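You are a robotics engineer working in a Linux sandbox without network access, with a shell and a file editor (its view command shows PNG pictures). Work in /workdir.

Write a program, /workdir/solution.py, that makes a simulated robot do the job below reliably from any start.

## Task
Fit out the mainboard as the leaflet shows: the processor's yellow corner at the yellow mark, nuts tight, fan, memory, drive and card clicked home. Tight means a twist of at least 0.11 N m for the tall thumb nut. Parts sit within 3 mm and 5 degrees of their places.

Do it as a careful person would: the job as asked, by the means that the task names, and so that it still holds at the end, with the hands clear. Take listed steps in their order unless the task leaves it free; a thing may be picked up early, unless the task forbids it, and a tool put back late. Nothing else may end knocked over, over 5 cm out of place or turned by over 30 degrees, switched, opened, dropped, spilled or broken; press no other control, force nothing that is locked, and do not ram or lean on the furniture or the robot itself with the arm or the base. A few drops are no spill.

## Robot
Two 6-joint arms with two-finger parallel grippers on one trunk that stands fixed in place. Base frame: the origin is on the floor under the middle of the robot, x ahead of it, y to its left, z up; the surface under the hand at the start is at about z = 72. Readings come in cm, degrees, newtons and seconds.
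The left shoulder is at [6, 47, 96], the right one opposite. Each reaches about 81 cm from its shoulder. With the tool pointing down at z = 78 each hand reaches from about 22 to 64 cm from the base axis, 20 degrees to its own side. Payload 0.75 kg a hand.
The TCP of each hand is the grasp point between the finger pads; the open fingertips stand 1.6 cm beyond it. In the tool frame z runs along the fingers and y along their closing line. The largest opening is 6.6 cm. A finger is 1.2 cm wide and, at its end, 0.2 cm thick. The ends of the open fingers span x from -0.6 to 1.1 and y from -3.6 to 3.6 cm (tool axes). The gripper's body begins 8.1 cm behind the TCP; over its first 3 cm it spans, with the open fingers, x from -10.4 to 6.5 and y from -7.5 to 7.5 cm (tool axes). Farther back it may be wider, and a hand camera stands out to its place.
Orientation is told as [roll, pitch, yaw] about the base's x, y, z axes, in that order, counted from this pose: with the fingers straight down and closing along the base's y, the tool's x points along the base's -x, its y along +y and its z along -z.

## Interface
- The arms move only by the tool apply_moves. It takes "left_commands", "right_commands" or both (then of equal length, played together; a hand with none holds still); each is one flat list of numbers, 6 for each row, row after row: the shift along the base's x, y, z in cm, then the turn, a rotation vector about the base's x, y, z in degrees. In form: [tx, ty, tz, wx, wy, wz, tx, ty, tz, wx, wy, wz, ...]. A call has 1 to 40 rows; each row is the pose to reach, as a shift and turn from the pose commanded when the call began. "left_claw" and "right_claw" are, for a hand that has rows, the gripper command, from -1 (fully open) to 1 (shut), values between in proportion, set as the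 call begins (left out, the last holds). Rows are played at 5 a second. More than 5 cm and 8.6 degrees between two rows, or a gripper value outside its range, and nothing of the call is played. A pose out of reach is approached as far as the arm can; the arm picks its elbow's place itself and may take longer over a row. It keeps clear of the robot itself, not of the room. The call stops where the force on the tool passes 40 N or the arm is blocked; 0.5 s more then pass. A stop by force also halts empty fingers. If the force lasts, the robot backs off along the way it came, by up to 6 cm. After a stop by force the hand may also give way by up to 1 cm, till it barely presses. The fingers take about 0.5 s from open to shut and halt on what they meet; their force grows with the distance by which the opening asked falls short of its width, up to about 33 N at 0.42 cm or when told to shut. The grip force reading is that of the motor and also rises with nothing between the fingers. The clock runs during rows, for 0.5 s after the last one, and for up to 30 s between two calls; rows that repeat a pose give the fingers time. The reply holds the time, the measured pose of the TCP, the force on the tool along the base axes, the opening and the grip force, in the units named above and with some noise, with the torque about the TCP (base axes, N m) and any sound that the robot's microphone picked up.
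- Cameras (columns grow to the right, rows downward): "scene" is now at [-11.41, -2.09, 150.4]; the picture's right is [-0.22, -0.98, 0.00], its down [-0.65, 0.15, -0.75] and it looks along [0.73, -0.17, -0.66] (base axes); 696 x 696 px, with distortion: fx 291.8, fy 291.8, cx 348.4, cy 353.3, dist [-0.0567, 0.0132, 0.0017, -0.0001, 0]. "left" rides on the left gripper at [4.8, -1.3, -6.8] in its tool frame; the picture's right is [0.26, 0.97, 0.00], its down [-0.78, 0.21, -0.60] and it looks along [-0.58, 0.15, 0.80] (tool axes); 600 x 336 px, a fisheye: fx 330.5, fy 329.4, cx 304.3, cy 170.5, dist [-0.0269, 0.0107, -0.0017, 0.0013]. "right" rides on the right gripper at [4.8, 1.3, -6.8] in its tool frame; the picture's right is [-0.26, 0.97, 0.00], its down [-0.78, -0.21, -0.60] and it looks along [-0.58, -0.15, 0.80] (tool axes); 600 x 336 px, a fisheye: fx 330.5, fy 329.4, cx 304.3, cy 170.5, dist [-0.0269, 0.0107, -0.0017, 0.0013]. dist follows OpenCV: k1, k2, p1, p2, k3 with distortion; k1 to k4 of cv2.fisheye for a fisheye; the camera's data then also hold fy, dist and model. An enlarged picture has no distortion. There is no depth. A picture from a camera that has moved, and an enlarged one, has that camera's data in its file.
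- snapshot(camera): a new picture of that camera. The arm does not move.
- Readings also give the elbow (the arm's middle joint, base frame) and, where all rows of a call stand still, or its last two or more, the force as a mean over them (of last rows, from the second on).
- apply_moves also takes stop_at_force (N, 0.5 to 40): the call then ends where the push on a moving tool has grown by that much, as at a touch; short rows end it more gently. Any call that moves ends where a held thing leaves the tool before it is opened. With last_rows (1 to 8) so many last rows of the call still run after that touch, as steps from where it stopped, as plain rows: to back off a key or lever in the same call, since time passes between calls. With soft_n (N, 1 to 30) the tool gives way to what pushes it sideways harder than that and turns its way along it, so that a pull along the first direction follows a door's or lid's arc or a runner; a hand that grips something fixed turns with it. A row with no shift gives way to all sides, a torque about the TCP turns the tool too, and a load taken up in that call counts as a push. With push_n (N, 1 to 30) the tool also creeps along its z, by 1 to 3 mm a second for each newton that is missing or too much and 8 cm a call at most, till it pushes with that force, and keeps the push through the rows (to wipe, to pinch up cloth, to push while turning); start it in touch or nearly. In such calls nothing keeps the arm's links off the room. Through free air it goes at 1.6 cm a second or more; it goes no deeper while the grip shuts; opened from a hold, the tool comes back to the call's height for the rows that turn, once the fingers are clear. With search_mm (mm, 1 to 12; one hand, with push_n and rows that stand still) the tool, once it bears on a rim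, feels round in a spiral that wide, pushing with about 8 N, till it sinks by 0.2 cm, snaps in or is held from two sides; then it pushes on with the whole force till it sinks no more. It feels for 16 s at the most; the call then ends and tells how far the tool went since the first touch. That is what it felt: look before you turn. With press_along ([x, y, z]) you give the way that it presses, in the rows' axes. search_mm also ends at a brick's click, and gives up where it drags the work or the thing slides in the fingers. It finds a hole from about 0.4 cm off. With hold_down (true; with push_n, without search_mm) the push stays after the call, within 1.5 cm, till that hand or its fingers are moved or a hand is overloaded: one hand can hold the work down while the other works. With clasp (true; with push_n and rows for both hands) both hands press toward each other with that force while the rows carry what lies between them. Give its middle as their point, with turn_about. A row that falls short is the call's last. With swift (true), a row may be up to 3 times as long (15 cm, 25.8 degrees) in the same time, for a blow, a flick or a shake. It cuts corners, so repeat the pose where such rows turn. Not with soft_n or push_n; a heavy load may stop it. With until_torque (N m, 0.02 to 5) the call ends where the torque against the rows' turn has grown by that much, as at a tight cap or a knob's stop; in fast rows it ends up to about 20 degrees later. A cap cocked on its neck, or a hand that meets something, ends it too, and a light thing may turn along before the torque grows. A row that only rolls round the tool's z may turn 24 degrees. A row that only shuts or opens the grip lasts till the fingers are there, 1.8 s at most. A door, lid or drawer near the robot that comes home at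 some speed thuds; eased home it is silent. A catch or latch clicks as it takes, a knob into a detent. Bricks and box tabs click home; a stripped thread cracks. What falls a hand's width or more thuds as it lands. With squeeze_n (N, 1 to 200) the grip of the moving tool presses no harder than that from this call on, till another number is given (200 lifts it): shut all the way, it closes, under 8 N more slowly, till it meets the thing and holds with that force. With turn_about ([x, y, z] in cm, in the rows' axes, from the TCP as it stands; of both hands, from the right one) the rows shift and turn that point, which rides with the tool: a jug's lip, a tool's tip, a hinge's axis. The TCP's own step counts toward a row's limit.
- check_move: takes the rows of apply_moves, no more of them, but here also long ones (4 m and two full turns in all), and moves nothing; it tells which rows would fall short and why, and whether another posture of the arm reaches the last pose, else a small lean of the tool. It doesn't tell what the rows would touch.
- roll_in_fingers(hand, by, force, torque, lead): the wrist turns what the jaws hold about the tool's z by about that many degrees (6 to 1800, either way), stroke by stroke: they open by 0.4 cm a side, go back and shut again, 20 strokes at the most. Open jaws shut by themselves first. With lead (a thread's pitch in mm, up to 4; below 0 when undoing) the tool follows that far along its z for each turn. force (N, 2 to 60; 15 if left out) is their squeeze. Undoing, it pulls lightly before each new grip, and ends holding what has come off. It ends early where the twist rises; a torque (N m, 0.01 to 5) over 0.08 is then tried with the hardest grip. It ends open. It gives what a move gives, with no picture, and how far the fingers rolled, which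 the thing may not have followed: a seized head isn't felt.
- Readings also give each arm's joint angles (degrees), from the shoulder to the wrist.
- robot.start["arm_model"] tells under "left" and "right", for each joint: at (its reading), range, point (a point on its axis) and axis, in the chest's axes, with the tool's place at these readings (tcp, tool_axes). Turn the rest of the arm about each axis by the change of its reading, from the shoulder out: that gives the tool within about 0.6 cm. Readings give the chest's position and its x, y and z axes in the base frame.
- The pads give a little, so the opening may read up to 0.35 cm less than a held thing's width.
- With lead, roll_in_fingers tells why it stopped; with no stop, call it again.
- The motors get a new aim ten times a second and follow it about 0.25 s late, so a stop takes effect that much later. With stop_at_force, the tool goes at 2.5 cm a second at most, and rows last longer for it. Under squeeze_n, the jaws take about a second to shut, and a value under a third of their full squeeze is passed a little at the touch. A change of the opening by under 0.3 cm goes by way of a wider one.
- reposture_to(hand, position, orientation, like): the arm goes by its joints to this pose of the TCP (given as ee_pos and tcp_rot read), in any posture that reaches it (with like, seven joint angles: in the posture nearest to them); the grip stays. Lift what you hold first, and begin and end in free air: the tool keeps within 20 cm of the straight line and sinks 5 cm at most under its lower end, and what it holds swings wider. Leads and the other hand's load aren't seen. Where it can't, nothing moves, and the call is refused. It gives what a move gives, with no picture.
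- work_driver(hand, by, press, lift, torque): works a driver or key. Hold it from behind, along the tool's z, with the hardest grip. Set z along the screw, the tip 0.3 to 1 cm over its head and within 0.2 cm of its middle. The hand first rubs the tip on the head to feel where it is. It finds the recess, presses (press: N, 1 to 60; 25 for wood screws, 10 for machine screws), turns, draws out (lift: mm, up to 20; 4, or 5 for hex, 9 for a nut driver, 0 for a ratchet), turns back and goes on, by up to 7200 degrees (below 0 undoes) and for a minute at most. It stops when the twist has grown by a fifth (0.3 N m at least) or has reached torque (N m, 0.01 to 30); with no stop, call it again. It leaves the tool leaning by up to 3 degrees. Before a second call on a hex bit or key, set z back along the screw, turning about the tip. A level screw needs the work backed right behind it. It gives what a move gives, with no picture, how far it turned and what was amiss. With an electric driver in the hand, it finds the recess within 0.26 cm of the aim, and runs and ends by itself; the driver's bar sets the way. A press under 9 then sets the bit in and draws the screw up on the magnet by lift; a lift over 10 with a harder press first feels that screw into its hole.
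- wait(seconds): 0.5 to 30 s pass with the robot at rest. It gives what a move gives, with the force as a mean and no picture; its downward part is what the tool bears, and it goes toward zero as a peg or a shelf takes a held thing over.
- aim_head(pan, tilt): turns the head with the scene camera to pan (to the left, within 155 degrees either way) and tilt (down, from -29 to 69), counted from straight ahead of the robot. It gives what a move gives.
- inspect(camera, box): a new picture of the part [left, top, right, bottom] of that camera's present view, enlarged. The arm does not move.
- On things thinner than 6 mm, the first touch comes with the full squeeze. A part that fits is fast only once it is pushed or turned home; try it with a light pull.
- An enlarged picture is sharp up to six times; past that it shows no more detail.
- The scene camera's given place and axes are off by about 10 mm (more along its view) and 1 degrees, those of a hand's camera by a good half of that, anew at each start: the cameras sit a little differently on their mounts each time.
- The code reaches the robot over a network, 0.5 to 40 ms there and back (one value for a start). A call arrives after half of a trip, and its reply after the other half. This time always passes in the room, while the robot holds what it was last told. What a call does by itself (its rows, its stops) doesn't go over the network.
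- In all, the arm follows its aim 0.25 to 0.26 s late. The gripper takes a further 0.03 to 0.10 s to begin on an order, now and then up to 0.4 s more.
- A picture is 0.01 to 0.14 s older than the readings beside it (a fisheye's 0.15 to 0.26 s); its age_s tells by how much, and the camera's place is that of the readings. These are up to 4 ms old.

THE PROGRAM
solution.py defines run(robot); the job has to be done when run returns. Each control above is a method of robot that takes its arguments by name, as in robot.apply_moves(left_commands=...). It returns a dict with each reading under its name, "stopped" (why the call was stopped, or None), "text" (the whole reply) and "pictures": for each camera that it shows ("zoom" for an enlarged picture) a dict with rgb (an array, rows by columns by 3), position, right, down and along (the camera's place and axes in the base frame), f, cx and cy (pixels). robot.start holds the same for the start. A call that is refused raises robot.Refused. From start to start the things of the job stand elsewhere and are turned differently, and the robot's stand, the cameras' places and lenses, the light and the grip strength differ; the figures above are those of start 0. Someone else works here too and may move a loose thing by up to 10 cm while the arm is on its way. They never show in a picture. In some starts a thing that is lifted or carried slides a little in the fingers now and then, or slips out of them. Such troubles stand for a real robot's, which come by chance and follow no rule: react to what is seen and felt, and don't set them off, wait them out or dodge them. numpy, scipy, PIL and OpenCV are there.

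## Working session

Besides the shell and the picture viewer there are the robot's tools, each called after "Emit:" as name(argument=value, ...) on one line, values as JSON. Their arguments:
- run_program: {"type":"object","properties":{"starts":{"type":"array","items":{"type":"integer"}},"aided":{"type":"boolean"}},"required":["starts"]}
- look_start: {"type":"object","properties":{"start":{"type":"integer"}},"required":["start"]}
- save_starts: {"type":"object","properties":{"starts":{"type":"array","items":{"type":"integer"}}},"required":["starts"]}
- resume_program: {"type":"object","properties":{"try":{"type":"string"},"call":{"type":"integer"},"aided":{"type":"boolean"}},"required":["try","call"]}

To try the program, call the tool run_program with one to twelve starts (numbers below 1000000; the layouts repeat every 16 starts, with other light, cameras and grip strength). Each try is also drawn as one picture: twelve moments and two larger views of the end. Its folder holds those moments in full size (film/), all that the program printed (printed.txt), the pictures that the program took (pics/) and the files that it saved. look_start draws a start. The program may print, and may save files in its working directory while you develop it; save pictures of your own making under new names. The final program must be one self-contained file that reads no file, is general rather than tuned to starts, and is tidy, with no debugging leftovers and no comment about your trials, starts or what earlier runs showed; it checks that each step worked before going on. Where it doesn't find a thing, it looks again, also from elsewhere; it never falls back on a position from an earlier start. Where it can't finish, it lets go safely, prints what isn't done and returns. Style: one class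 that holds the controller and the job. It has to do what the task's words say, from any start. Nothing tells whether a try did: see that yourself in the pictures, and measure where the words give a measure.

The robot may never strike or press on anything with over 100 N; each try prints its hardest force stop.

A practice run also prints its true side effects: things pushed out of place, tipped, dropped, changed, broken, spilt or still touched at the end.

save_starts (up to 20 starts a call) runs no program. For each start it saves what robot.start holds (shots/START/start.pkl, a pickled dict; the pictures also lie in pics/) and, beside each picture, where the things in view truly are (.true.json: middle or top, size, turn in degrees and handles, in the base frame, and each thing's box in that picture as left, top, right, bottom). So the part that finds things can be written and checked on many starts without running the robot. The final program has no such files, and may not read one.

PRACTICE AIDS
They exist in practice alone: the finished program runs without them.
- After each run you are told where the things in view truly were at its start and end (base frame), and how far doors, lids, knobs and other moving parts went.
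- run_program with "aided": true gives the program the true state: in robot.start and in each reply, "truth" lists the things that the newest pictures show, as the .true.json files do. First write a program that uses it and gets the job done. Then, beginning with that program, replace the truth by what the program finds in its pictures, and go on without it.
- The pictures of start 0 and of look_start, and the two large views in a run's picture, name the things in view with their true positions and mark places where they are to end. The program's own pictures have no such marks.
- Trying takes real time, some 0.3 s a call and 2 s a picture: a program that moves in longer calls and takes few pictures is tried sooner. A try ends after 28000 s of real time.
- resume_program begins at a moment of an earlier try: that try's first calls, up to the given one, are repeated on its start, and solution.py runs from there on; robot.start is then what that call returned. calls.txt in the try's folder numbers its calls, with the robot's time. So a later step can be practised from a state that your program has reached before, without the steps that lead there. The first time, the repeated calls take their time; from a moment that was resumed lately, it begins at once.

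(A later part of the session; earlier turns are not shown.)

```bash
cd /workdir; cat src/a_geo.py src/b_solids.py src/c_models.py
```

```text
from types import SimpleNamespace as Record

import cv2
import numpy as np
from scipy.spatial import ConvexHull
from scipy.spatial.transform import Rotation

# ---------------------------------------------------------------- poses (4 x 4, cm)

X, Y, Z = np.eye(3)
DEG = np.pi / 180


def pose(at=(0, 0, 0), turn=(0, 0, 0)):
    """A pose from a place and a rotation, given as a matrix or as a rotation vector in degrees."""
    turn = np.array(turn, float)
    T = np.eye(4)
    T[:3, :3] = turn if turn.ndim == 2 else Rotation.from_rotvec(turn, degrees=True).as_matrix()
    T[:3, 3] = at
    return T


def offset(step):
    return pose(step[:3], step[3:])


def inv(T):
    return np.linalg.inv(T)


def unit(v):
    return v / (np.linalg.norm(v, axis=-1, keepdims=True) + 1e-12)


def place(T, points):
    return np.asarray(points, float) @ T[:3, :3].T + T[:3, 3]


def nudge(T, step):
    """T shifted by step[:3] and turned about its own origin by step[3:] (degrees), in the outer axes."""
    return pose(T[:3, 3] + step[:3], pose(turn=step[3:])[:3, :3] @ T[:3, :3])


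def step_to(goal, T):
    """The step that nudges T to goal."""
    turn = Rotation.from_matrix(goal[:3, :3] @ T[:3, :3].T).as_rotvec(degrees=True)
    return np.r_[goal[:3, 3] - T[:3, 3], turn]


def shifted(T, by):
    return pose(by) @ T


def spread(shift, turn):
    """The covariance of a step, from standard deviations in cm and degrees."""
    return np.diag(np.r_[np.broadcast_to(shift, 3), np.broadcast_to(turn, 3)].astype(float) ** 2)


def cross_matrix(v):
    return np.cross(np.asarray(v)[..., None, :], -np.eye(3))


def lever(offset):
    """Turns a step about one point into the same motion as a step about a point offset from it."""
    return np.block([[np.eye(3), -DEG * cross_matrix(offset)], [np.zeros((3, 3)), np.eye(3)]])


def spread_about(pivot, T, shift, turn):
    """The covariance of steps of T when all that is seen may shift, and turn about the pivot."""
    carry = lever(T[:3, 3] - pivot)
    return carry @ spread(shift, turn) @ carry.T


# ---------------------------------------------------------------- shapes made of convex solids

FACES = 26


def box(x, y, z, colour):
    """A box between the given limits; a single number stands for plus and minus that."""
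    x, y, z = [(-v, v) if np.isscalar(v) else v for v in (x, y, z)]
    return np.array([[a, b, c] for a in x for b in y for c in z], float), colour


def prism(outline, z, colour):
    return np.array([[a, b, c] for a, b in outline for c in z], float), colour


def disc(radius, z, colour, sides=FACES - 2):
    angles = np.arange(sides) * 2 * np.pi / sides
    return prism(radius * np.c_[np.cos(angles), np.sin(angles)], z, colour)


def moved(solids, at=(0, 0, 0), turn=(0, 0, 0)):
    T = pose(at, turn)
    return [(place(T, corners), colour) for corners, colour in solids]


def copies(solids, places):
    return [s for at in places for s in moved(solids, (*at, 0))]


def shape(solids, spacing=0.05):
    """Prepares solids for ray casting (face planes) and for fitting (points along their edges)."""
    planes, edges, first = [], [], 0
    for corners, _ in solids:
        hull = ConvexHull(corners)
        faces = hull.equations[np.unique(hull.equations.round(5), axis=0, return_index=True)[1]]
        planes.append(np.r_[faces, np.repeat(faces[:1], FACES - len(faces), 0)])
        for f, others in enumerate(hull.neighbors):
            for k, g in enumerate(others):
                a, b = hull.equations[[f, g], :3]
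                if g > f and a @ b < 0.9999:
                    edges.append([*(first + np.delete(hull.simplices[f], k)), *a, *b])
        first += len(corners)
    corners, edges = np.concatenate([c for c, _ in solids]), np.array(edges)
    ends = edges[:, :2].astype(int)
    run = corners[ends[:, 1]] - corners[ends[:, 0]]
    length = np.linalg.norm(run, axis=1)
    count = np.maximum(length / spacing, 1).astype(int) * (length > 0.03)
    edge = np.repeat(np.arange(len(edges)), count)
    part = (np.arange(len(edge)) - (np.cumsum(count) - count)[edge] + 0.5) / count[edge]
    low, high = (np.array([pick(c, 0) for c, _ in solids]) for pick in (np.min, np.max))
    return Record(planes=np.array(planes), colours=np.array([c for _, c in solids], float), low=low, high=high,
                  solids=[c for c, _ in solids], corners=corners, points=corners[ends[edge, 0]] + part[:, None] * run[edge],
                  ends=ends[edge], part=part,
                  along=unit(run)[edge], weight=(length / np.maximum(count, 1))[edge],
                  normals=edges[edge, 2:].reshape(-1, 2, 3))


def cast(form, eye, rays):
    """Where rays from eye first meet a shape: the multiple of each ray, the solid and the face's normal."""
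    rays32 = np.where(np.abs(rays) < 1e-9, 1e-9, rays).astype(np.float32)
    near, far = np.zeros((len(rays), len(form.low)), np.float32), np.float32(np.inf)
    for k in range(3):
        a, b = ((side[:, k] - eye[k]).astype(np.float32) / rays32[:, k, None] for side in (form.low, form.high))
        near, far = np.maximum(near, np.minimum(a, b)), np.minimum(far, np.maximum(a, b))
    ray, solid = np.nonzero(near <= far + 1e-5)
    slope = np.einsum('pfk,pk->pf', form.planes[solid, :, :3], rays[ray])
    slope[np.abs(slope) < 1e-12] = 1e-12
    reach = -(form.planes[..., :3] @ eye + form.planes[..., 3])[solid] / slope
    entry = np.where(slope < 0, reach, -np.inf)
    face, depth = entry.argmax(1), entry.max(1)
    hit = np.flatnonzero((depth > 0) & (depth <= np.where(slope > 0, reach, np.inf).min(1)))
    hit = hit[np.argsort(-depth[hit])]
    out = Record(depth=np.full(len(rays), np.inf), solid=np.full(len(rays), -1), normal=np.zeros((len(rays), 3)))
    out.depth[ray[hit]], out.solid[ray[hit]] = depth[hit], solid[hit]
    out.normal[ray[hit]] = form.planes[solid[hit], face[hit], :3]
    return out



def distance(form, T, points, wide=1.0):
    """How near the points come to the boxes round a shape's solids; level distances count `wide` times less."""
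    points = place(inv(T), points)
    scale = np.where(np.abs(T[2, :3]) > 0.7, 1, 1 / wide)
    points = points[(np.maximum(form.low.min(0) - points, points - form.high.max(0)) * scale).max(1) < 3]
    out = np.maximum(form.low - points[:, None], points[:, None] - form.high) * scale
    return np.min(np.linalg.norm(out.clip(0), axis=2) + out.max(2).clip(None, 0), initial=3)


def skin(form):
    """Points on the box round a shape, about a centimetre apart along its edges."""
    low, high = form.low.min(0), form.high.max(0)
    grid = np.stack(np.meshgrid(*(np.linspace(a, b, int(b - a) + 2) for a, b in zip(low, high))), -1).reshape(-1, 3)
    return grid[((grid == low) | (grid == high)).sum(1) > 1]


def height_map(things):
    """The heights of things (shape, pose) over the table, in cells of a millimetre."""
    heights = np.zeros((1200, 600), np.float32)
    for corners in sorted((place(T, c) for form, T in things for c in form.solids), key=lambda c: c[:, 2].max()):
        outline = cv2.convexHull((corners[:, :2] * 10 + (300, 600)).round().astype(np.int32))
        cv2.fillConvexPoly(heights, outline, float(corners[:, 2].max()))
    return heights


def height_at(heights, points):
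    cells = (points[..., :2] * 10 + (300, 600)).round().astype(int)
    return heights[cells[..., 1].clip(0, 1199), cells[..., 0].clip(0, 599)]

# ---------------------------------------------------------------- the kit (cm; colours are RGB and 1 if matt, 0 if shiny)

GREEN, BLUE, BLACK, GREY = (35, 100, 65, 1), (85, 115, 150, 1), (35, 35, 35, 1), (85, 85, 85, 1)
WHITE, YELLOW, RED, METAL = (215, 212, 205, 1), (230, 175, 25, 1), (150, 35, 35, 1), (170, 170, 170, 0)
BRASS, NAVY, ORANGE, AZURE = (190, 140, 25, 1), (25, 55, 150, 1), (225, 145, 30, 1), (45, 115, 205, 1)
SCARLET, SLATE, ALLOY = (190, 50, 25, 1), (62, 62, 72, 1), (175, 175, 178, 1)

KIT_TOP, BOARD_TOP = 1.2, 3.2
SOCKET, STUDS, CARD_SLOT, DRIVE_PORT = (2.6, 1.4), (3, 3.9), (-6.8, 3), (-8, -6)
MEMORY_SLOTS = (1.6, -6.8), (1.6, -9.2)
PEDESTAL, DRIVE_HOLDER, CARD_HOLDER = (-3.3, 19), (-7.8, -35), (4.25, -24.55)
STICK_HOLDERS = (-10.3, -23.5), (-5.3, -23.5)
CUPS = [(-10.8, 20 + 4.2 * k) for k in range(4)]
TIP, OPEN = np.array([.36, 0, 1.5]), 6.6


def slot(half_length, half_width, height, lip, groove, colour):
    """A connector along x: two walls whose inner sides slope down to a groove."""
    wall = [(groove, 0), (half_width, 0), (half_width, height), (lip, height), (groove, height - 1.5 * (lip - groove))]
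    wall = moved([prism(wall, (-half_length, half_length), colour)], turn=np.c_[Y, Z, X])
    ends = copies([box(0.08, groove, (0, height - 0.05), colour)], [(k * (half_length - 0.08), 0) for k in (1, -1)])
    return wall + moved(wall, turn=180 * Z) + ends


def corner_guides(outer, inner, start, z, colour):
    """Four angle pieces round a square."""
    pair = [box((start, outer), (inner, outer), z, colour), box((inner, outer), (start, inner), z, colour)]
    return [s for k in range(4) for s in moved(pair, turn=90 * k * Z)]


def square(x, y):
    return [(a * x, b * y) for a in (1, -1) for b in (1, -1)]


def mainboard():
    """The mainboard on its tray; the origin is on the table under its middle."""
    stud = [disc(.355, (0, .96), METAL, 6), disc(.19, (.96, 2.2), METAL)]
    socket = [box(2.2, 2.2, (0, .41), BLACK), *corner_guides(2.2, 1.91, 1, (.41, .68), BLACK)]
    parts = moved(socket + copies(stud, square(*STUDS)), (*SOCKET, 0))
    parts += copies(slot(7, .41, .73, .21, .1, WHITE), MEMORY_SLOTS)
    parts += moved(slot(4.6, .41, .77, .23, .1, NAVY), (*CARD_SLOT, 0), 90 * Z)
    parts += moved(slot(1.09, .54, .76, .35, .22, SCARLET), (*DRIVE_PORT, 0), 90 * Z)
    parts += [prism([(-.65, 4.65), (.56, 4.65), (-.65, 3.44)], (0, .02), YELLOW)]
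    parts += moved([disc(1.1, (0, .33), BLACK), disc(1, (.33, .41), METAL)], (-4, 5, 0))
    parts += [box((-4.9, -2.9), (-2.7, .3), (0, .7), METAL), box((.5, 5.5), (-11.3, -10.5), (0, 1), BLACK)]
    for x, y, half in ((-5, 9, .45), (-7.8, 9.8, .35), (-4, -4.5, .4), (-8.2, -3.6, .3), (-7, -9.5, .5)):
        parts += moved([box(half, half, (0, .1), BLACK)], (x, y, 0))
    parts += copies([box(.39, .39, (0, .58), GREY)], [(8.4, -1.9 + 1.25 * k) for k in range(7)])
    parts += copies([disc(.3, (0, .79), (*BLACK[:3], 0))], [(-.8 + 1.3 * k, 7.9) for k in range(7)])
    parts += copies([disc(.29, (0, .12), METAL)], square(8.9, 10.8))
    for x, height in (((-2.4, -.4), 2.8), ((.5, 2.7), 1.4), ((3.3, 5.3), 2.6), ((5.9, 7.7), 2.8)):
        parts += [box(x, (9.2, 11.4), (0, height), METAL)]
    return [box(10.25, 12.25, (KIT_TOP, 1.9), GREY), box(9.55, 11.45, (BOARD_TOP - .16, BOARD_TOP), GREEN),
            *moved(parts, BOARD_TOP * Z)]


def kit_board():
    """The blue board with its holders, in the mainboard's frame."""
    holders = copies([disc(.89, (0, 1.2), BLACK)], CUPS) + copies([box(1.16, 1.16, (0, 1), BLACK)], [PEDESTAL])
    holders += copies([box(.9, 7.55, (0, .66), BLACK)], STICK_HOLDERS)
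    holders += copies([box(.73, 1.66, (0, .66), BLACK)], [DRIVE_HOLDER])
    holders += copies([box(.92, 5.15, (0, .66), BLACK), box((-1.73, -.52), (-5.8, 4.2), (0, 1.15), BLACK)], [CARD_HOLDER])
    return [box((-14.3, 10.7), 39, (KIT_TOP - .01, KIT_TOP), BLUE), *moved(holders, KIT_TOP * Z)]


def processor():
    return [box(1.9, 1.9, (0, .17), (25, 80, 45, 1)), box(1.63, 1.63, (.17, .46), WHITE),
            prism([(-1.58, 1.58), (-.6, 1.58), (-1.58, .6)], (.46, .47), YELLOW)]


def heatsink():
    plate, fins = P('hp', .6), P('hf', 2.45)
    return [box(3.7, 4.7, (0, plate), (*ALLOY[:3], 0)), box(2.82, 2.82, (plate, fins), (105, 105, 105, 0)),
            *copies([disc(.29, (plate - .01, plate + .003), (*GREY[:3], 0))], square(*STUDS)),
            *corner_guides(2.82, 2.56, 1.75, (fins, 2.9), BLACK)]


def nut():
    return [disc(.45, (0, P('nh', 2.5)), BRASS), disc(.8, (P('nh', 2.5), 3.71), BRASS), disc(.71, (3.71, 3.8), BRASS),
            disc(.24, (3.79, 3.803), BLACK)]


def fan():
    frame = square(2.5, 2.28) + square(2.28, 2.5)
    return [prism(frame, (0, 1.5), WHITE), disc(2.36, (1.49, 1.502), (130, 128, 125, 0)),
            disc(.8, (1.49, 1.504), AZURE), *copies([disc(.2, (1.49, 1.503), BLACK)], square(2, 2))]


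def stick():
    """A memory stick along x, its label at -x."""
    rib = [box(.195, .365, (2.93, 3.625), (45, 40, 42, 1))]
    return [box(6.65, .08, (0, .78), BLACK), box(6.57, .35, (.78, 3.61), RED), box((-6.16, -3.78), .365, (2.04, 3.625), WHITE),
            *copies(rib, [(-1.98 + .797 * k, 0) for k in range(11)])]


def drive():
    """The drive, its label toward -x."""
    return [box(.2, .9, (0, .78), BLACK), box(.4, 1.3, (.78, 3.6), AZURE), box(.41, 1.09, (1.27, 3.13), WHITE)]


def card():
    """The graphics card: the origin is under the middle of its contacts, the bracket at +y, the fan toward -x."""
    rotor = [disc(2, (0, .01), (25, 25, 25, 0)), disc(.675, (0, .02), (130, 140, 155, 0))]
    return [box(.08, (-7, 7.9), (.65, 6.2), (42, 46, 42, 1)), box(.08, 4.25, (0, .65), (120, 95, 35, 0)),
            box((-1.41, -.08), (-6.56, 5), (1.27, 5.93), SLATE), box((-1.15, -.33), (-5.61, 4.04), (5.93, 5.94), ORANGE),
            box((-1.57, .18), (7.9, 8), (.4, 7), METAL), box((-.73, -.08), (6.68, 7.9), (2.79, 4), METAL),
            *moved(rotor, (-1.41, -1.19, 3.5), -90 * Y)]


def fingers(gap):
    """Both fingers, in the tool's frame."""
    tip = [(x, y, 1.5) for x in (-.14, .86) for y in (0, .17)]
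    wedge = np.array(tip + [(x, y, -4) for x in (-2.15, 1.94) for y in (.57, 2.66)])
    root = box((-2.3, 1.93), (.61, 2.72), (-8.1, -4), BLACK)[0]
    bulge = place(pose((1.64, 0, -5), -90 * X), disc(1.09, (.61, 2.72), BLACK, 12)[0])
    return [((corners + gap / 2 * Y) * [1, side, 1], BLACK) for side in (1, -1) for corners in (wedge, root, bulge)]


def surroundings():
    """The table, the bulk of the kit and the mainboard, and the leaflet and whatever else stands behind them."""
    return [box(90, 90, (-9, 0), WHITE), box((-14.3, 10.7), 39, (0, KIT_TOP), BLUE), box(9.55, 11.45, (0, BOARD_TOP), GREEN),
            box((16, 60), 90, (0, 9), WHITE), box((19, 60), 90, (9, 40), WHITE)]


def gripper_points(gap):
    """Points on the outside of a gripper, for collision checks."""
    finger = [(x + k * dx, gap / 2 + y + k * dy, 1.55 - k) for k in (0, .4, .8, 1.3, 2, 3, 4.2, 5.5)
              for x, dx in ((-.2, -.37), (.36, 0), (.92, .2)) for y, dy in ((0, .1), (.2, .45))]
    finger += [(x, gap / 2 + y, z) for x in (-2.3, 2.8) for y in (.6, 2.7) for z in (-5, -8)]
    body = [(x, y, z) for x in (-3.3, 0, 3.3) for y in np.linspace(-7.5, 7.5, 7) for z in (-8.1, -12)]
    body += [(x, y, z) for x in (4, 6.6) for y in (-2.7, 0, 2.7) for z in (-6.3, -9.5)]
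    body += [(x, y, z) for x in (-6, -8.2, -10.6) for y in (-2.5, 0, 2.5) for z in (-8.3, -15)]
    body += [(x, y, -23) for x, y in square(4, 4)]
    return np.r_[finger, np.array(finger) * [1, -1, 1], body]
```

```bash
cd /workdir; cat src/d_vision.py src/e_arm.py src/e_parts.py
```

```text
# ---------------------------------------------------------------- fitting shapes to pictures


def view_of(picture):
    """A picture with its lens and its camera's pose as the robot gives it."""
    u, _, v = np.linalg.svd(np.c_[picture['right'], picture['down'], picture['along']])
    return Record(rgb=np.asarray(picture['rgb'], np.float32), pose=pose(picture['position'], u @ v),
                  f=np.array([picture['f'], picture.get('fy', picture['f'])]),
                  centre=np.array([picture['cx'], picture['cy']]), blurred={},
                  model=picture.get('model'), dist=picture.get('dist'), gain=np.ones(3), jaws=None)


def project(view, points):
    seen = (points - view.pose[:3, 3]) @ view.pose[:3, :3]
    flat = seen[..., :2] / np.maximum(seen[..., 2:], 1e-3)
    r2 = np.minimum((flat ** 2).sum(-1, keepdims=True), 1e4) + 1e-12
    if view.model == 'fisheye':
        angle = np.arctan(np.sqrt(r2))
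        flat = flat * angle * np.polyval([*view.dist[::-1], 1], angle ** 2) / np.sqrt(r2)
    elif view.model:
        k1, k2, p1, p2, k3 = view.dist
        flat = flat * (np.polyval([k3, k2, k1, 1], r2) + 2 * (flat @ [p2, p1])[..., None]) + r2 * [p2, p1]
    return view.centre + view.f * flat


def in_picture(view, pixels, margin=3):
    return ((pixels > margin) & (pixels < np.array(view.rgb.shape[1::-1]) - 1 - margin)).all(-1)


def frame(view, points):
    """A square box in the picture round the given points, as far as it has room."""
    pixels, size = project(view, np.asarray(points, float)), np.array(view.rgb.shape[1::-1])
    low, high = pixels.min(0).clip(0, size), pixels.max(0).clip(0, size)
    half = np.minimum(max((high - low).max(), size[0] / 12) / 2, size / 2)
    middle = ((low + high) / 2).clip(half, size - half)
    return [int(v) for v in (*(middle - half), *(middle + half))]


def colours_at(view, pixels, blur=0.6):
    if blur not in view.blurred:
        view.blurred[blur] = cv2.GaussianBlur(view.rgb, (0, 0), blur)
    rows = pixels.reshape(len(pixels), -1, 2).astype(np.float32)
    found = cv2.remap(view.blurred[blur], rows, None, cv2.INTER_LINEAR, borderMode=cv2.BORDER_REPLICATE)
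    return found.reshape(*pixels.shape[:-1], 3)


def look_along(view, things, rays):
    """The nearest of the things (shape, pose) on each ray: its number, depth, normal and shaded colour."""
    out = Record(thing=np.full(len(rays), -1), depth=np.full(len(rays), np.inf),
                 normal=np.zeros((len(rays), 3)), colour=np.zeros((len(rays), 4)))
    for k, (form, T) in enumerate(things):
        hit = cast(form, place(inv(T), view.pose[:3, 3]), rays @ T[:3, :3])
        nearer = hit.depth < out.depth
        out.thing[nearer], out.depth[nearer] = k, hit.depth[nearer]
        out.normal[nearer], out.colour[nearer] = hit.normal[nearer] @ T[:3, :3].T, form.colours[hit.solid[nearer]]
    out.colour[:, :3] *= 0.65 + 0.35 * out.normal[:, 2:].clip(0, 1)
    return out


def outline(view, form, T, others=(), side=1.2, count=700):
    """Points on the edges that a shape at T shows, with the colours to expect `side` pixels to either side."""
    eye = view.pose[:3, 3]
    facing = np.einsum('nfk,nk->nf', form.normals, place(inv(T), eye) - form.points) > 0
    sharp = (form.normals[:, 0] * form.normals[:, 1]).sum(1) < 0.9
    index = np.flatnonzero((facing[:, 0] != facing[:, 1]) | (facing[:, 0] & sharp))
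    points, along = place(T, form.points[index]), form.along[index] @ T[:3, :3].T
    pixels = project(view, points)
    run = (project(view, points + 0.01 * along) - pixels) / 0.01
    length = np.cumsum(np.linalg.norm(run, axis=1) * form.weight[index] * in_picture(view, pixels))
    gap = max(2.0, length[-1] / (2.5 * count))
    keep = np.flatnonzero(np.diff(length // gap, prepend=0))
    index, points, along, pixels, run = (a[keep] for a in (index, points, along, pixels, run))
    across, rays = unit(run[:, ::-1] * [1, -1]), points - eye
    aside = unit(np.cross(rays, along)) * 0.01
    aside *= side / ((project(view, points + aside) - pixels) * across).sum(1, keepdims=True)
    met = look_along(view, [(form, T), *others], np.r_[rays, rays + aside, rays - aside])
    thing, depth = met.thing.reshape(3, -1), met.depth.reshape(3, -1)
    normal, colour = met.normal.reshape(3, -1, 3), met.colour.reshape(3, -1, 4)
    slack = 1 - 0.04 / np.linalg.norm(rays, axis=1)
    differ = (np.abs(colour[1] - colour[2]).sum(1) > 1) | ((normal[1] * normal[2]).sum(1) < 0.8)
    covered = ((thing[1:] > 0) & (depth[1:] < 1 - 12 * (1 - slack))).any(0)
    ok = (depth[0] > slack) & (differ | (thing[1] != thing[2])) & ~covered
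    contrast = (colour[1, :, :3] - colour[2, :, :3]) * view.gain
    known = (colour[1:, :, 3] > 0).all(0) & (np.linalg.norm(contrast, axis=1) > 45)
    return Record(index=index[ok], points=points[ok], pixels=pixels[ok], across=across[ok], gap=gap,
                  contrast=(unit(contrast) * known[:, None])[ok], own=(thing[1:] == 0)[:, ok], colour=colour[1:, ok])


def sensitivity(view, edges, centre):
    """How the edge points move in the picture (2 x 6 each) as their shape is nudged about centre."""
    slopes = np.stack([project(view, edges.points + 0.01 * axis) - edges.pixels for axis in (X, Y, Z)], -1) / 0.01
    return np.concatenate([slopes, -DEG * slopes @ cross_matrix(edges.points - centre)], -1)


def strength(change, contrast):
    """The size of a change of colour, counting only the expected direction where there is one."""
    size = np.sqrt((change ** 2).sum(-1))
    return np.where(contrast.any(-1), (change * contrast).sum(-1).clip(0), 0.8 * size)


def edge_marks(view, edges, reach):
    """For each edge point, the offsets and weights of the best few picture edges along its normal."""
    offsets = np.arange(-reach - 1.5, reach + 1.6, 0.5)
    line = edges.pixels[:, None] + offsets[:, None] * edges.across[:, None]
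    along = edges.across[:, None, ::-1] * [1, -1]
    profile = sum(colours_at(view, line + k * along) for k in (-1.5, 0, 1.5)) / 3
    rise = strength(profile[:, 2:] - profile[:, :-2], edges.contrast[:, None])
    before, peak, after = rise[:, :-2], rise[:, 1:-1], rise[:, 2:]
    weight = peak / (peak + 2.5 + 0.04 * profile[:, 2:-2].mean(-1)) * ((peak >= before) & (peak > after))
    where = offsets[2:-2] + 0.25 * ((after - before) / np.maximum(2 * peak - before - after, 1e-6)).clip(-1, 1)
    best = np.argsort(-weight, 1)[:, :4]
    return np.take_along_axis(where, best, 1), np.take_along_axis(weight, best, 1) ** 2


def share_out(where, weight, width):
    """Shares each edge point among its marks: how far it is trusted, and the offset it asks for."""
    like = weight * np.exp(-0.5 * (where / width) ** 2)
    total = like.sum(1) + 1e-12
    return total / (total + 0.12), (like * where).sum(1) / total


def refine(view, form, T, prior, cov, others=(), reaches=(6, 3, 2)):
    """Draws a shape from T onto the picture's edges, held by a prior pose with covariance cov."""
    stiff = inv(cov)
    for reach in reaches:
        edges = outline(view, form, T, others)
        if len(edges.index) < 12:
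            return Record(pose=T, cov=cov, support=0.0, count=0, seen=0.0, score=0.0)
        where, weight = edge_marks(view, edges, reach)
        slopes = np.einsum('nk,nkj->nj', edges.across, sensitivity(view, edges, T[:3, 3]))
        off, step = step_to(T, prior), np.zeros(6)
        worth = min(edges.gap / 6, 1.0)
        for width in np.geomspace(reach / 2, max(reach / 5, 0.6), 7):
            trust, ask = share_out(where - (slopes @ step)[:, None], weight, width)
            info = (slopes.T * trust) @ slopes * worth / width ** 2
            step += np.linalg.solve(info + stiff, slopes.T @ (trust * ask) * worth / width ** 2 - stiff @ (off + step))
        T = nudge(T, step)
    agree = (weight * np.exp(-0.5 * ((where - (slopes @ step)[:, None]) / 0.7) ** 2)).max(1)
    agree = agree / (agree + 0.12) * 1.12
    strain = (off + step) @ stiff @ (off + step)
    return Record(pose=T, cov=inv(info / 4 + stiff), info=info / 4, support=agree.mean(), count=len(agree),
                  seen=agree.sum() * edges.gap, score=agree.mean() - 0.002 * strain)


def match(view, edges, pixels, side):
    """How well the edges fit when put at each row of pixels, judged at a blur of about `side` pixels."""
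    a, b = (colours_at(view, pixels + k * side * edges.across, 0.6 * side) for k in (1, -1))
    rise = strength(a - b, edges.contrast.astype(np.float32))
    return (rise / (rise + 8 + 0.08 * (a + b).mean(-1))).mean(1)


def fit(view, form, prior, cov, others=(), tries=3):
    """Finds a shape near its prior pose, searching as widely as the covariance asks."""
    edges = outline(view, form, prior, others, count=150)
    if len(edges.index) < 12:
        return refine(view, form, prior, prior, cov, others)
    root = np.linalg.cholesky(cov)
    doubt = np.sqrt(((sensitivity(view, edges, prior[:3, 3]) @ root) ** 2).sum((1, 2)).mean())
    starts = [prior]
    if doubt > 2.5:
        side = round(float(np.clip(doubt / 5, 1.5, 5)), 1)
        edges = outline(view, form, prior, others, side, 200)
        slopes = sensitivity(view, edges, prior[:3, 3]) @ root
        random = np.random.default_rng(0)
        draws, scale = random.normal(size=(2500, 6)) * 1.3, 1.3 * side / doubt
        for _ in range(4):
            pixels = edges.pixels + np.tensordot(draws, slopes, (1, 2))
            value = match(view, edges, pixels, side) - 0.001 * (draws ** 2).sum(1)
            leaders = []
            for _ in range(10):
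                leaders.append(value.argmax())
                value[np.abs(pixels[:, ::8] - pixels[leaders[-1], ::8]).mean((1, 2)) < 0.8 * side] = -1
            best = draws[leaders]
            draws = np.r_[best, np.repeat(best, 60, 0) + random.normal(size=(600, 6)) * scale]
            scale *= 0.7
        starts += [nudge(prior, root @ draw) for draw in best[:tries]]
    best = max((refine(view, form, T, prior, cov, others, (5, 3)) for T in starts), key=lambda found: found.score)
    return refine(view, form, best.pose, prior, cov, others, (2,))


# ---------------------------------------------------------------- the arms' kinematics

DOWN = np.diag([-1.0, 1.0, -1.0])
JOINTS = [0, 1, 3, 4, 5, 6]


def arm_of(model, chest):
    """An arm's joint axes, ranges and link lengths, from the robot's description of it."""
    points, axes = place(chest, np.array(model['point'])[JOINTS]), unit(np.array(model['axis'])[JOINTS]) @ chest[:3, :3].T
    at, tool = np.array(model['at'])[JOINTS], chest @ pose(model['tcp'], np.transpose(model['tool_axes']))
    upper, fore = points[2] - points[1], points[4] - points[2]
    return Record(shoulder=points[1], sense=np.sign(axes[0, 2]), range=np.array(model['range'])[JOINTS],
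                  upper=np.linalg.norm(upper), fore=np.linalg.norm(fore), hand=np.linalg.norm(tool[:3, 3] - points[4]),
                  crank=np.arccos(unit(upper) @ unit(fore)) / DEG - at[2])


def forward(arm, q):
    """The tool's pose at joint angles q, and the joints' places and axes."""
    s = arm.sense
    links = [(0, s * Z, q[0]), (0, Y, q[1] - arm.crank), (arm.upper, Y, q[2] + arm.crank),
             (0, s * Z, q[3]), (arm.fore, Y, q[4]), (0, s * Z, q[5])]
    T, points, axes = pose(arm.shoulder), [], []
    for length, axis, angle in links:
        T = T @ pose(length * Z, axis * angle)
        points.append(T[:3, 3])
        axes.append(T[:3, :3] @ axis)
    return T @ pose(arm.hand * Z), np.array(points), np.array(axes)


def jacobian(arm, q):
    """The tool's step (cm, degrees) for a degree of each joint."""
    T, points, axes = forward(arm, q)
    return np.r_[np.cross(axes, T[:3, 3] - points).T * DEG, axes.T]


def inverse(arm, T, offsets=0):
    """Joint readings for tool poses (elbow up), and by how many degrees they stay clear of limits and full stretch."""
    wrist = T[..., :3, 3] - arm.hand * T[..., :3, 2] - arm.shoulder
    out, up = np.hypot(wrist[..., 0], wrist[..., 1]), wrist[..., 2]
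    fold = (out ** 2 + up ** 2 - arm.upper ** 2 - arm.fore ** 2) / (2 * arm.upper * arm.fore)
    bend = np.arccos(fold.clip(-1, 1))
    swing = np.arctan2(wrist[..., 1], wrist[..., 0])
    lean = np.arctan2(out, up) - np.arctan2(arm.fore * np.sin(bend), arm.upper + arm.fore * np.cos(bend))
    fore = Rotation.from_euler('ZY', np.stack([swing, lean + bend], -1).reshape(-1, 2)).as_matrix()
    rest = np.swapaxes(fore, 1, 2).reshape(*swing.shape, 3, 3) @ T[..., :3, :3]
    q = np.stack([arm.sense * swing, lean + arm.crank * DEG, bend - arm.crank * DEG,
                  arm.sense * np.arctan2(rest[..., 1, 2], rest[..., 0, 2]), np.arccos(rest[..., 2, 2].clip(-1, 1)),
                  arm.sense * np.arctan2(rest[..., 2, 1], -rest[..., 2, 0])], -1) / DEG - offsets
    room = np.minimum(q - arm.range[:, 0], arm.range[:, 1] - q).min(-1)
    trunk = np.linalg.norm((wrist + arm.shoulder)[..., :2], axis=-1)
    room = np.minimum.reduce([room, bend / DEG - 8 - 100 * (fold - 1).clip(0), q[..., 4] - 12, 100 - np.abs(q[..., 3]),
                              3 * (trunk - 21)])
    return q, room



# ---------------------------------------------------------------- how the parts are held, and where they go


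def pinches(tip, closing, width, most, approach=-Z, cost=0.0):
    """Tool poses in a part's frame with the fingertips' lowest corner at tip, pitched about the closing line."""
    found = []
    for y in (closing, -closing):
        for pitch in np.arange(-most, most + 1, 5):
            z = place(pose(turn=y * pitch), approach)
            turn = np.c_[np.cross(y, z), y, z]
            at = np.array(tip) - approach * 0.5 * abs(np.sin(pitch * DEG)) - turn @ TIP
            found.append(Record(pose=pose(at, turn), width=width, pitch=pitch, cost=cost + (pitch / 20) ** 2))
    return found


def part(name, solids, turns, grasps, places, entry, weight, push=0, opening=1.2):
    """A kind of part. It looks the same after each of `turns` turns, and meets its place `entry` above the seat."""
    form = shape(solids)
    grasps = [g for g in grasps if distance(form, np.eye(4), place(g.pose, gripper_points(g.width + 1))) > 0.1]
    for grasp in grasps:
        grasp.gap = min(OPEN, grasp.width + opening)
    return Record(name=name, form=form, skin=skin(form), grasps=grasps, places=[pose(at) for at in places],
                  turns=np.array([pose(turn=360 * k / turns * Z) for k in range(turns)]), entry=entry, weight=weight, push=push)


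def parts():
    """The kinds of parts, in the leaflet's order."""
    seat = np.array([*SOCKET, BOARD_TOP + .41])
    cooler = seat + .46 * Z

    def both(tip, width, most):
        return pinches(tip, X, width, most) + pinches(tip, Y, width, most)

    return [
        part('processor', processor(), 1, both((0, 0, -.03), 3.8, 35), [seat], .3, .3),
        part('heatsink', heatsink(), 2, both((0, 0, 1), 5.64, 40), [cooler], 1.4, 2),
        part('nut', nut(), 24, pinches((0, 0, 2.75), Y, 1.6, 55), [cooler + (x, y, .6) for x, y in square(*STUDS)], .8, .3),
        part('fan', fan(), 4, pinches((0, 0, .3), Y, 5, 40), [cooler + 2.45 * Z], .5, .3, 20),
        part('stick', stick(), 1, pinches((0, 0, 2.2), Y, .7, 30), [(*at, BOARD_TOP + .1) for at in MEMORY_SLOTS], .7, .3, 20),
        part('drive', drive(), 2, pinches((0, 0, 2.2), X, .8, 30) + pinches((0, 0, 2.2), Y, 2.6, 55, cost=.5),
             [(*DRIVE_PORT, BOARD_TOP + .1)], .7, .1, 20),
        part('card', card(), 1, pinches((-.67, 0, 4.4), X, 1.5, 30), [(*CARD_SLOT, BOARD_TOP + .15)], .7, 1.5, 20)]
```

```bash
cd /workdir; cat src/f_class.py
```

```text
# ---------------------------------------------------------------- the controller and the job

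# What keeps the joints from their aims: an offset of the commanded pose, their sag, their dead bands and a load.
AIM, SAG, SLACK, LOAD = slice(0, 6), slice(6, 12), slice(12, 18), 18
LAG = np.r_[np.zeros(12), .13, 1.15, .35, .1, .14, .1, 0]
LAG_DOUBT = np.r_[.5, .5, .5, .6, .6, .6, .03, .2, .15, .1, .1, .05, .04, .15, .1, .05, .05, .05, 0]
STIFFNESS = np.array([3.2, 4.5, 4.5, 1, 1, 1])
DETOUR = 4
# What is unknown of each arm: its base's pose, its joints' zeros, its camera's mount, and a rest that varies with posture.
BASE, ZEROS, MOUNT_ERROR, REST = (slice(k, k + 6) for k in (0, 6, 12, 18))
ERRORS = np.r_[1.2, 1.2, 1.2, .2, .2, 1.2, 1.5, 1, 1, 3, 2, 3, .4, .4, .8, .6, .6, .6, .07, .07, .07, .2, .2, .2]


class Fitter:
    """Fits out the mainboard. It works in the mainboard's frame, and learns each arm's errors from its pictures."""

    def __init__(self, robot):
        self.robot, self.reply = robot, robot.start
        self.scene = view_of(robot.start['pictures']['scene'])
        self.base = np.eye(4)
        self.bench = shape(mainboard() + kit_board())
        self.room = shape(surroundings(), 50)
        self.things = []
        chest = pose(self.reply['chest position'], np.transpose(self.reply['chest axes']))
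        self.left, self.right = self.hands = [self.new_hand(side, chest) for side in ('left', 'right')]

    def new_hand(self, side, chest):
        arm, camera = arm_of(self.reply['arm_model'][side], chest), view_of(self.reply['pictures'][side])
        tool = self.read_tool(side)
        return Record(side=side, arm=arm, camera=camera, mount=inv(tool) @ camera.pose, aim=tool,
                      q=inverse(arm, tool)[0], row=None, lag=LAG.copy(), lag_doubt=np.diag(LAG_DOUBT ** 2), gap=OPEN, held=None,
                      error=np.zeros(24), doubt=np.diag(ERRORS ** 2), seen_at=np.zeros(6))

    # ------------------------------------------------------------ where the hands are

    def read_tool(self, side):
        turn = Rotation.from_euler('xyz', self.reply[side + '_tcp_rot'], degrees=True).as_matrix()
        return pose(self.reply[side + '_ee_pos'], turn @ DOWN)

    def tool(self, hand, q=None, error=None):
        """The true pose of the tool at the given (or present) joint readings."""
        q, error = hand.q if q is None else q, hand.error if error is None else error
        return offset(error[BASE]) @ self.base @ forward(hand.arm, q + error[ZEROS])[0] @ offset(error[REST])

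    def joints(self, hand, T):
        """The joint readings at which the tool truly is at T, and the room that the arm has there."""
        flange = inv(offset(hand.error[BASE]) @ self.base) @ T @ inv(offset(hand.error[REST]))
        return inverse(hand.arm, flange, hand.error[ZEROS])

    def eye(self, hand, error=None):
        """The pose of the hand's camera in the tool's frame."""
        return hand.mount @ offset((hand.error if error is None else error)[MOUNT_ERROR])

    # ------------------------------------------------------------ moving

    def command(self, paths, **options):
        """Plays rows of joint aims for one hand or both, and takes in the readings."""
        length = max(len(path) for _, path in paths)
        for first in range(0, length, 40):
            for hand, path in paths:
                aims = [forward(hand.arm, path[min(k, len(path) - 1)])[0] for k in range(first, min(first + 40, length))]
                options[hand.side + '_commands'] = np.ravel([step_to(T, hand.aim) for T in aims]).tolist()
                options[hand.side + '_claw'] = 1 - 2 * hand.gap / OPEN
                hand.aim, hand.row = aims[-1], path[-1]
            self.reply = self.robot.apply_moves(**options)
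            for hand in self.hands:
                hand.q = inverse(hand.arm, self.read_tool(hand.side))[0]
            if self.reply['stopped'] or 'out of reach' in self.reply['text']:
                for hand, _ in paths:
                    hand.aim, hand.row, hand.lag[AIM] = self.read_tool(hand.side), hand.q, 0
                    hand.lag_doubt[AIM, AIM] += spread(.5, .6)
                return False
        return True

    def lag_terms(self, hand, q, heading):
        """How each cause of lag adds to the lead that the joints need at q, going the way of heading."""
        slopes, turn = jacobian(hand.arm, q), forward(hand.arm, q)[0][:3, :3]
        return np.c_[inv(slopes) @ np.block([[np.eye(3), 0 * turn], [0 * turn, turn]]), np.eye(6), np.diag(heading * np.ones(6)),
                     slopes[2] / (100 * DEG * STIFFNESS)]

    def aim_for(self, hand, q, heading=0):
        return q + self.lag_terms(hand, q, heading) @ hand.lag

    def lead_rows(self, hand, path, exact):
        """Rows that draw the joints along a path in spite of their lag; exact ones take up the slack first."""
        steps = np.diff([hand.q, *path], axis=0)
        headings = np.sign(steps) * (np.abs(steps).sum(0) / 0.1).clip(0, 1)
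        rows = [self.aim_for(hand, q, heading) for q, heading in zip(path, headings)]
        before = [self.aim_for(hand, hand.q, headings[0])] * exact
        return before + rows + rows[-1:] * (2 if exact else 3), headings[-1]

    def follow(self, hand, path, exact=False):
        """Moves through free air along joint rows, comes to rest with the joints unloaded, and learns their lag."""
        rows, heading = self.lead_rows(hand, path, exact)
        drift = np.abs(path[-1] - hand.q).max() / 100 + 0.01
        if not self.command([(hand, rows + [self.aim_for(hand, path[-1])])]):
            raise RuntimeError(f'the {hand.side} hand was stopped on its way')
        hand.lag_doubt[6:, 6:] += np.diag(LAG_DOUBT[6:] ** 2) * drift * 0.5
        terms = self.lag_terms(hand, path[-1], heading)
        noise = terms[:, AIM] @ spread(.05, .12) @ terms[:, AIM].T + np.eye(6) * (0.06 if exact else 0.3) ** 2
        noise += np.diag(100 * (np.abs(heading) < 1))
        gain = hand.lag_doubt @ terms.T @ inv(terms @ hand.lag_doubt @ terms.T + noise)
        hand.lag = hand.lag + gain @ (path[-1] - hand.q).clip(-1, 1)
        hand.lag_doubt = hand.lag_doubt - gain @ terms @ hand.lag_doubt
        self.say('    follow', int(exact), len(path), 'miss', place(self.tool(hand), TIP) - place(self.tool(hand, path[-1]), TIP), 'dq', hand.q - path[-1], heading.round(1), 'lag', hand.lag[12:])  #DEV

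    def straight(self, hand, goal, speed, start=None):
        """Joint rows for a straight line of the tool, at a speed in cm a second."""
        start = self.tool(hand) if start is None else start
        step = step_to(goal, start)
        count = int(max(np.linalg.norm(step[:3]) * 5 / speed, np.linalg.norm(step[3:]) / 6)) + 1
        return self.joints(hand, np.array([nudge(start, step * (k + 1) / count) for k in range(count)]))[0]

    def slide(self, hand, goal, speed=4):
        return self.follow(hand, self.straight(hand, goal, speed), exact=speed < 10)

    def come_down(self, hand, goal, point, within):
        """Lowers the tool to a pose, again if need be, till a point in its frame is well placed sideways."""
        for _ in range(4):
            if self.tool(hand)[2, 3] < goal[2, 3] + 0.2:
                self.slide(hand, shifted(goal, 0.7 * Z))
            self.slide(hand, goal)
            if np.linalg.norm((place(goal, point) - place(self.tool(hand), point))[:2]) < within:
                break

    def sweep(self, hand, start, end):
        """Joint rows between two postures, as few as the limits on a row allow."""
        for count in range(int(np.abs(end - start).max() / 12) + 1, 200):
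            path = np.linspace(start, end, count + 1)
            poses = [forward(hand.arm, q)[0] for q in path]
            steps = np.array([step_to(b, a) for a, b in zip(poses, poses[1:])])
            if np.linalg.norm(steps[:, :3], axis=1).max() < 3.2 and np.linalg.norm(steps[:, 3:], axis=1).max() < 7:
                return path[1:]

    def standing(self, but=()):
        """The shapes and poses of all that stands on the table."""
        return [(self.bench, np.eye(4))] + [(thing.form, thing.pose) for thing in self.things
                                            if thing.pose is not None and not any(thing is other for other in but)]

    def clearance(self, points, but=(), wide=1.0):
        return min(distance(form, T, points, wide) for form, T in [(self.room, np.eye(4)), *self.standing(but)])

    def body(self, hand):
        """Points on the gripper and on what it holds, in the tool's frame."""
        points = gripper_points(self.opening(hand))
        return points if hand.held is None else np.r_[points, place(hand.held.grip, hand.held.kind.skin)]

    def within_reach(self, hand, T):
        """T, drawn toward the shoulder as far as the arm needs."""
        inward = unit((place(self.base, hand.arm.shoulder) - T[:3, 3]) * [1, 1, 0])
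        tries = np.array([shifted(T, inward * k) for k in np.arange(0, 15, .25)])
        return tries[np.argmax(self.joints(hand, tries)[1] > 0)]

    def route(self, hand, goal):
        """Joint rows to a pose, as low as keeps the gripper and its load clear on the way."""
        start, body, best = self.tool(hand), self.body(hand), None
        wanted = min(1.2, *(0.8 * self.clearance(place(T, body), wide=2.5) for T in (start, goal)))
        low, high = sorted((start[2, 3], goal[2, 3]))
        for level in (low, high, high + 3, high + 6, high + 10, high + 15):
            up, over = (self.within_reach(hand, shifted(T, max(level - T[2, 3], 0) * Z)) for T in (start, goal))
            path = list(self.sweep(hand, *self.joints(hand, np.array([up, over]))[0]))
            if level > start[2, 3]:
                path = [*self.straight(hand, up, 12), *path]
            if level > goal[2, 3]:
                path = [*path, *self.straight(hand, goal, 12, over)]
            clear = min(self.clearance(place(self.tool(hand, q), body), wide=2.5) for q in path)
            if best is None or clear > best[0]:
                best = clear, np.array(path)
            if clear >= wanted:
                break
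        return best[1]

    def parking(self, hand):
        return self.base @ pose(hand.arm.shoulder + [19, 0, 4], DOWN)

    def park(self, *hands):
        self.command([(hand, self.route(hand, self.parking(hand))) for hand in hands])

    def travel(self, hand, goal):
        """Goes to a pose in free air, after the other hand has made room."""
        other = self.other(hand)
        if other.held is None and np.linalg.norm(step_to(self.tool(other), self.parking(other))[:3]) > 8:
            self.park(other)
        return self.follow(hand, self.route(hand, goal))

    def other(self, hand):
        return self.left if hand is self.right else self.right

    # ------------------------------------------------------------ seeing

    def picture(self, hand, points=None):
        """A picture from a hand's camera, enlarged about the given points, with the camera's pose as known."""
        hand.camera.pose = self.tool(hand) @ self.eye(hand)
        if points is None:
            view = view_of(self.robot.snapshot(camera=hand.side)['pictures'][hand.side])
        else:
            view = view_of(self.robot.inspect(camera=hand.side, box=frame(hand.camera, points))['pictures']['zoom'])
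        view.pose = hand.camera.pose
        return view

    def learn(self, hand, where, find):
        """Corrects the arm's errors from a shape that is found in a picture, and whose pose there depends on them."""
        prior = where(hand.error)
        slopes = np.transpose([step_to(where(hand.error + 0.01 * e), prior) / 0.01 for e in np.eye(24)])
        cov = slopes @ hand.doubt @ slopes.T + spread(0.01, 0.05)
        found = find(prior, cov)
        self.say('learn', round(found.support, 2), round(found.seen), step_to(found.pose, prior))  #DEV
        if found.support < 0.5:
            return False
        gain = hand.doubt @ slopes.T @ inv(cov)
        for _ in range(3):
            hand.error = hand.error + gain @ step_to(found.pose, where(hand.error)) * 0.97
        hand.doubt = hand.doubt - gain @ (cov - found.cov) @ gain.T
        return True

    def find_fingers(self, hand, views):
        """Learns how the camera sits on the hand from the pose of the open fingers that suits all the views best."""
        jaws, backdrop = shape(fingers(OPEN)), [(shape([box(500, 500, (60, 61), WHITE)], 1000), np.eye(4))]
        for view in views:
            view.pose = hand.mount

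        def find(prior, cov):
            guesses = [fit(view, jaws, prior, cov, backdrop, 6).pose for view in views]
            rounds = [[refine(view, jaws, guess, prior, cov, backdrop, (3, 2)) for view in views] for guess in guesses]
            return max(max(rounds, key=lambda fits: sum(f.support for f in fits)), key=lambda f: f.support)

        return self.learn(hand, lambda error: hand.mount @ inv(self.eye(hand, error)), find)

    def look(self, hand, points=None):
        """Takes a picture and, if the mainboard is in it, sharpens what is known of the hand's pose."""
        view = self.picture(hand, points)
        kept = np.exp(-np.abs(hand.q - hand.seen_at).max() / 25 - 0.05)
        fading = np.r_[np.ones(18), np.full(6, kept)]
        hand.error, hand.seen_at = hand.error * fading, hand.q
        hand.doubt = hand.doubt * np.outer(fading, fading) + np.diag((1 - fading ** 2) * ERRORS ** 2)
        jaws, view.placed = shape(fingers(self.opening(hand))), False
        view.jaws = jaws, self.tool(hand)
        others = self.in_the_way(view)
        edges = outline(view, self.bench, np.eye(4), others, count=200)
        if (np.abs(edges.points[:, :2]).max(1) < 11).sum() * edges.gap > 1000:
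            for _ in range(2):
                view.placed = self.learn(hand, lambda error: view.pose @ inv(self.tool(hand, None, error) @ self.eye(hand, error)),
                                         lambda prior, cov: fit(view, self.bench, prior, cov, others))
                if view.placed:
                    break
                hand.doubt[REST, REST] += spread(0.3, 1)
        view.pose = self.tool(hand) @ self.eye(hand)
        view.jaws = jaws, self.tool(hand)
        return view

    def vantage(self, hand, target, away, twist=0):
        """A pose from which the hand's camera sees a point from about so far away, or None."""
        eye, out = self.eye(hand)[:3, 3], target - place(self.base, hand.arm.shoulder)
        poses, costs = [], []
        for lean in (0, 15, 30, 45):
            for roll in (0, -30, 30, -60, 60):
                turn = pose(turn=np.arctan2(out[1], out[0]) / DEG * Z) @ pose(turn=-lean * Y) @ pose(turn=DOWN)
                turn = turn @ pose(turn=(twist + roll) * Z)
                for extra in (0, 4, 8, 14):
                    poses.append(shifted(turn, target - place(turn, eye + unit(TIP + X - eye) * (away + extra))))
                    costs.append(lean / 30 + abs(roll) / 30 + extra / 4)
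        costs, body = costs + self.reach_cost(hand, np.array(poses)), self.body(hand)
        return next((poses[k] for k in np.argsort(costs)
                     if np.isfinite(costs[k]) and self.clearance(place(poses[k], body)) > 2.9), None)

    def calibrate(self, hand):
        """Looks at the fingers, and at the mainboard from several sides, till the arm's errors are known."""
        views, seen = [view_of(self.robot.start['pictures'][hand.side]), self.picture(hand)], 0
        for twist, away in ((-50, 24), (50, 19), (0, 21), (-80, 20), (80, 23)):
            self.travel(hand, self.vantage(hand, BOARD_TOP * Z, away, twist))
            if views and self.find_fingers(hand, views + [self.picture(hand)]):
                views = []
            seen += not views and self.look(hand).placed
            if seen == 2:
                return
        raise RuntimeError(f"the {hand.side} camera doesn't find the mainboard")

    def opening(self, hand):
        return hand.gap if hand.held is None else self.reply[hand.side + '_finger_gap']

    def pose_of(self, thing):
        holder = next((hand for hand in self.hands if hand.held is thing), None)
        return thing.pose if holder is None else self.tool(holder) @ thing.grip

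    def in_the_way(self, view, but=None):
        """The shapes that may hide something in a view."""
        found = [(thing.form, self.pose_of(thing)) for thing in self.things if thing is not but]
        found = [(form, T) for form, T in found if in_picture(view, project(view, place(T, form.corners)), -20).any()]
        return found + ([view.jaws] if view.jaws else [])

    def scene_picture(self, points):
        view = view_of(self.robot.inspect(camera='scene', box=frame(self.scene, points))['pictures']['zoom'])
        view.pose = self.scene.pose
        return view
```

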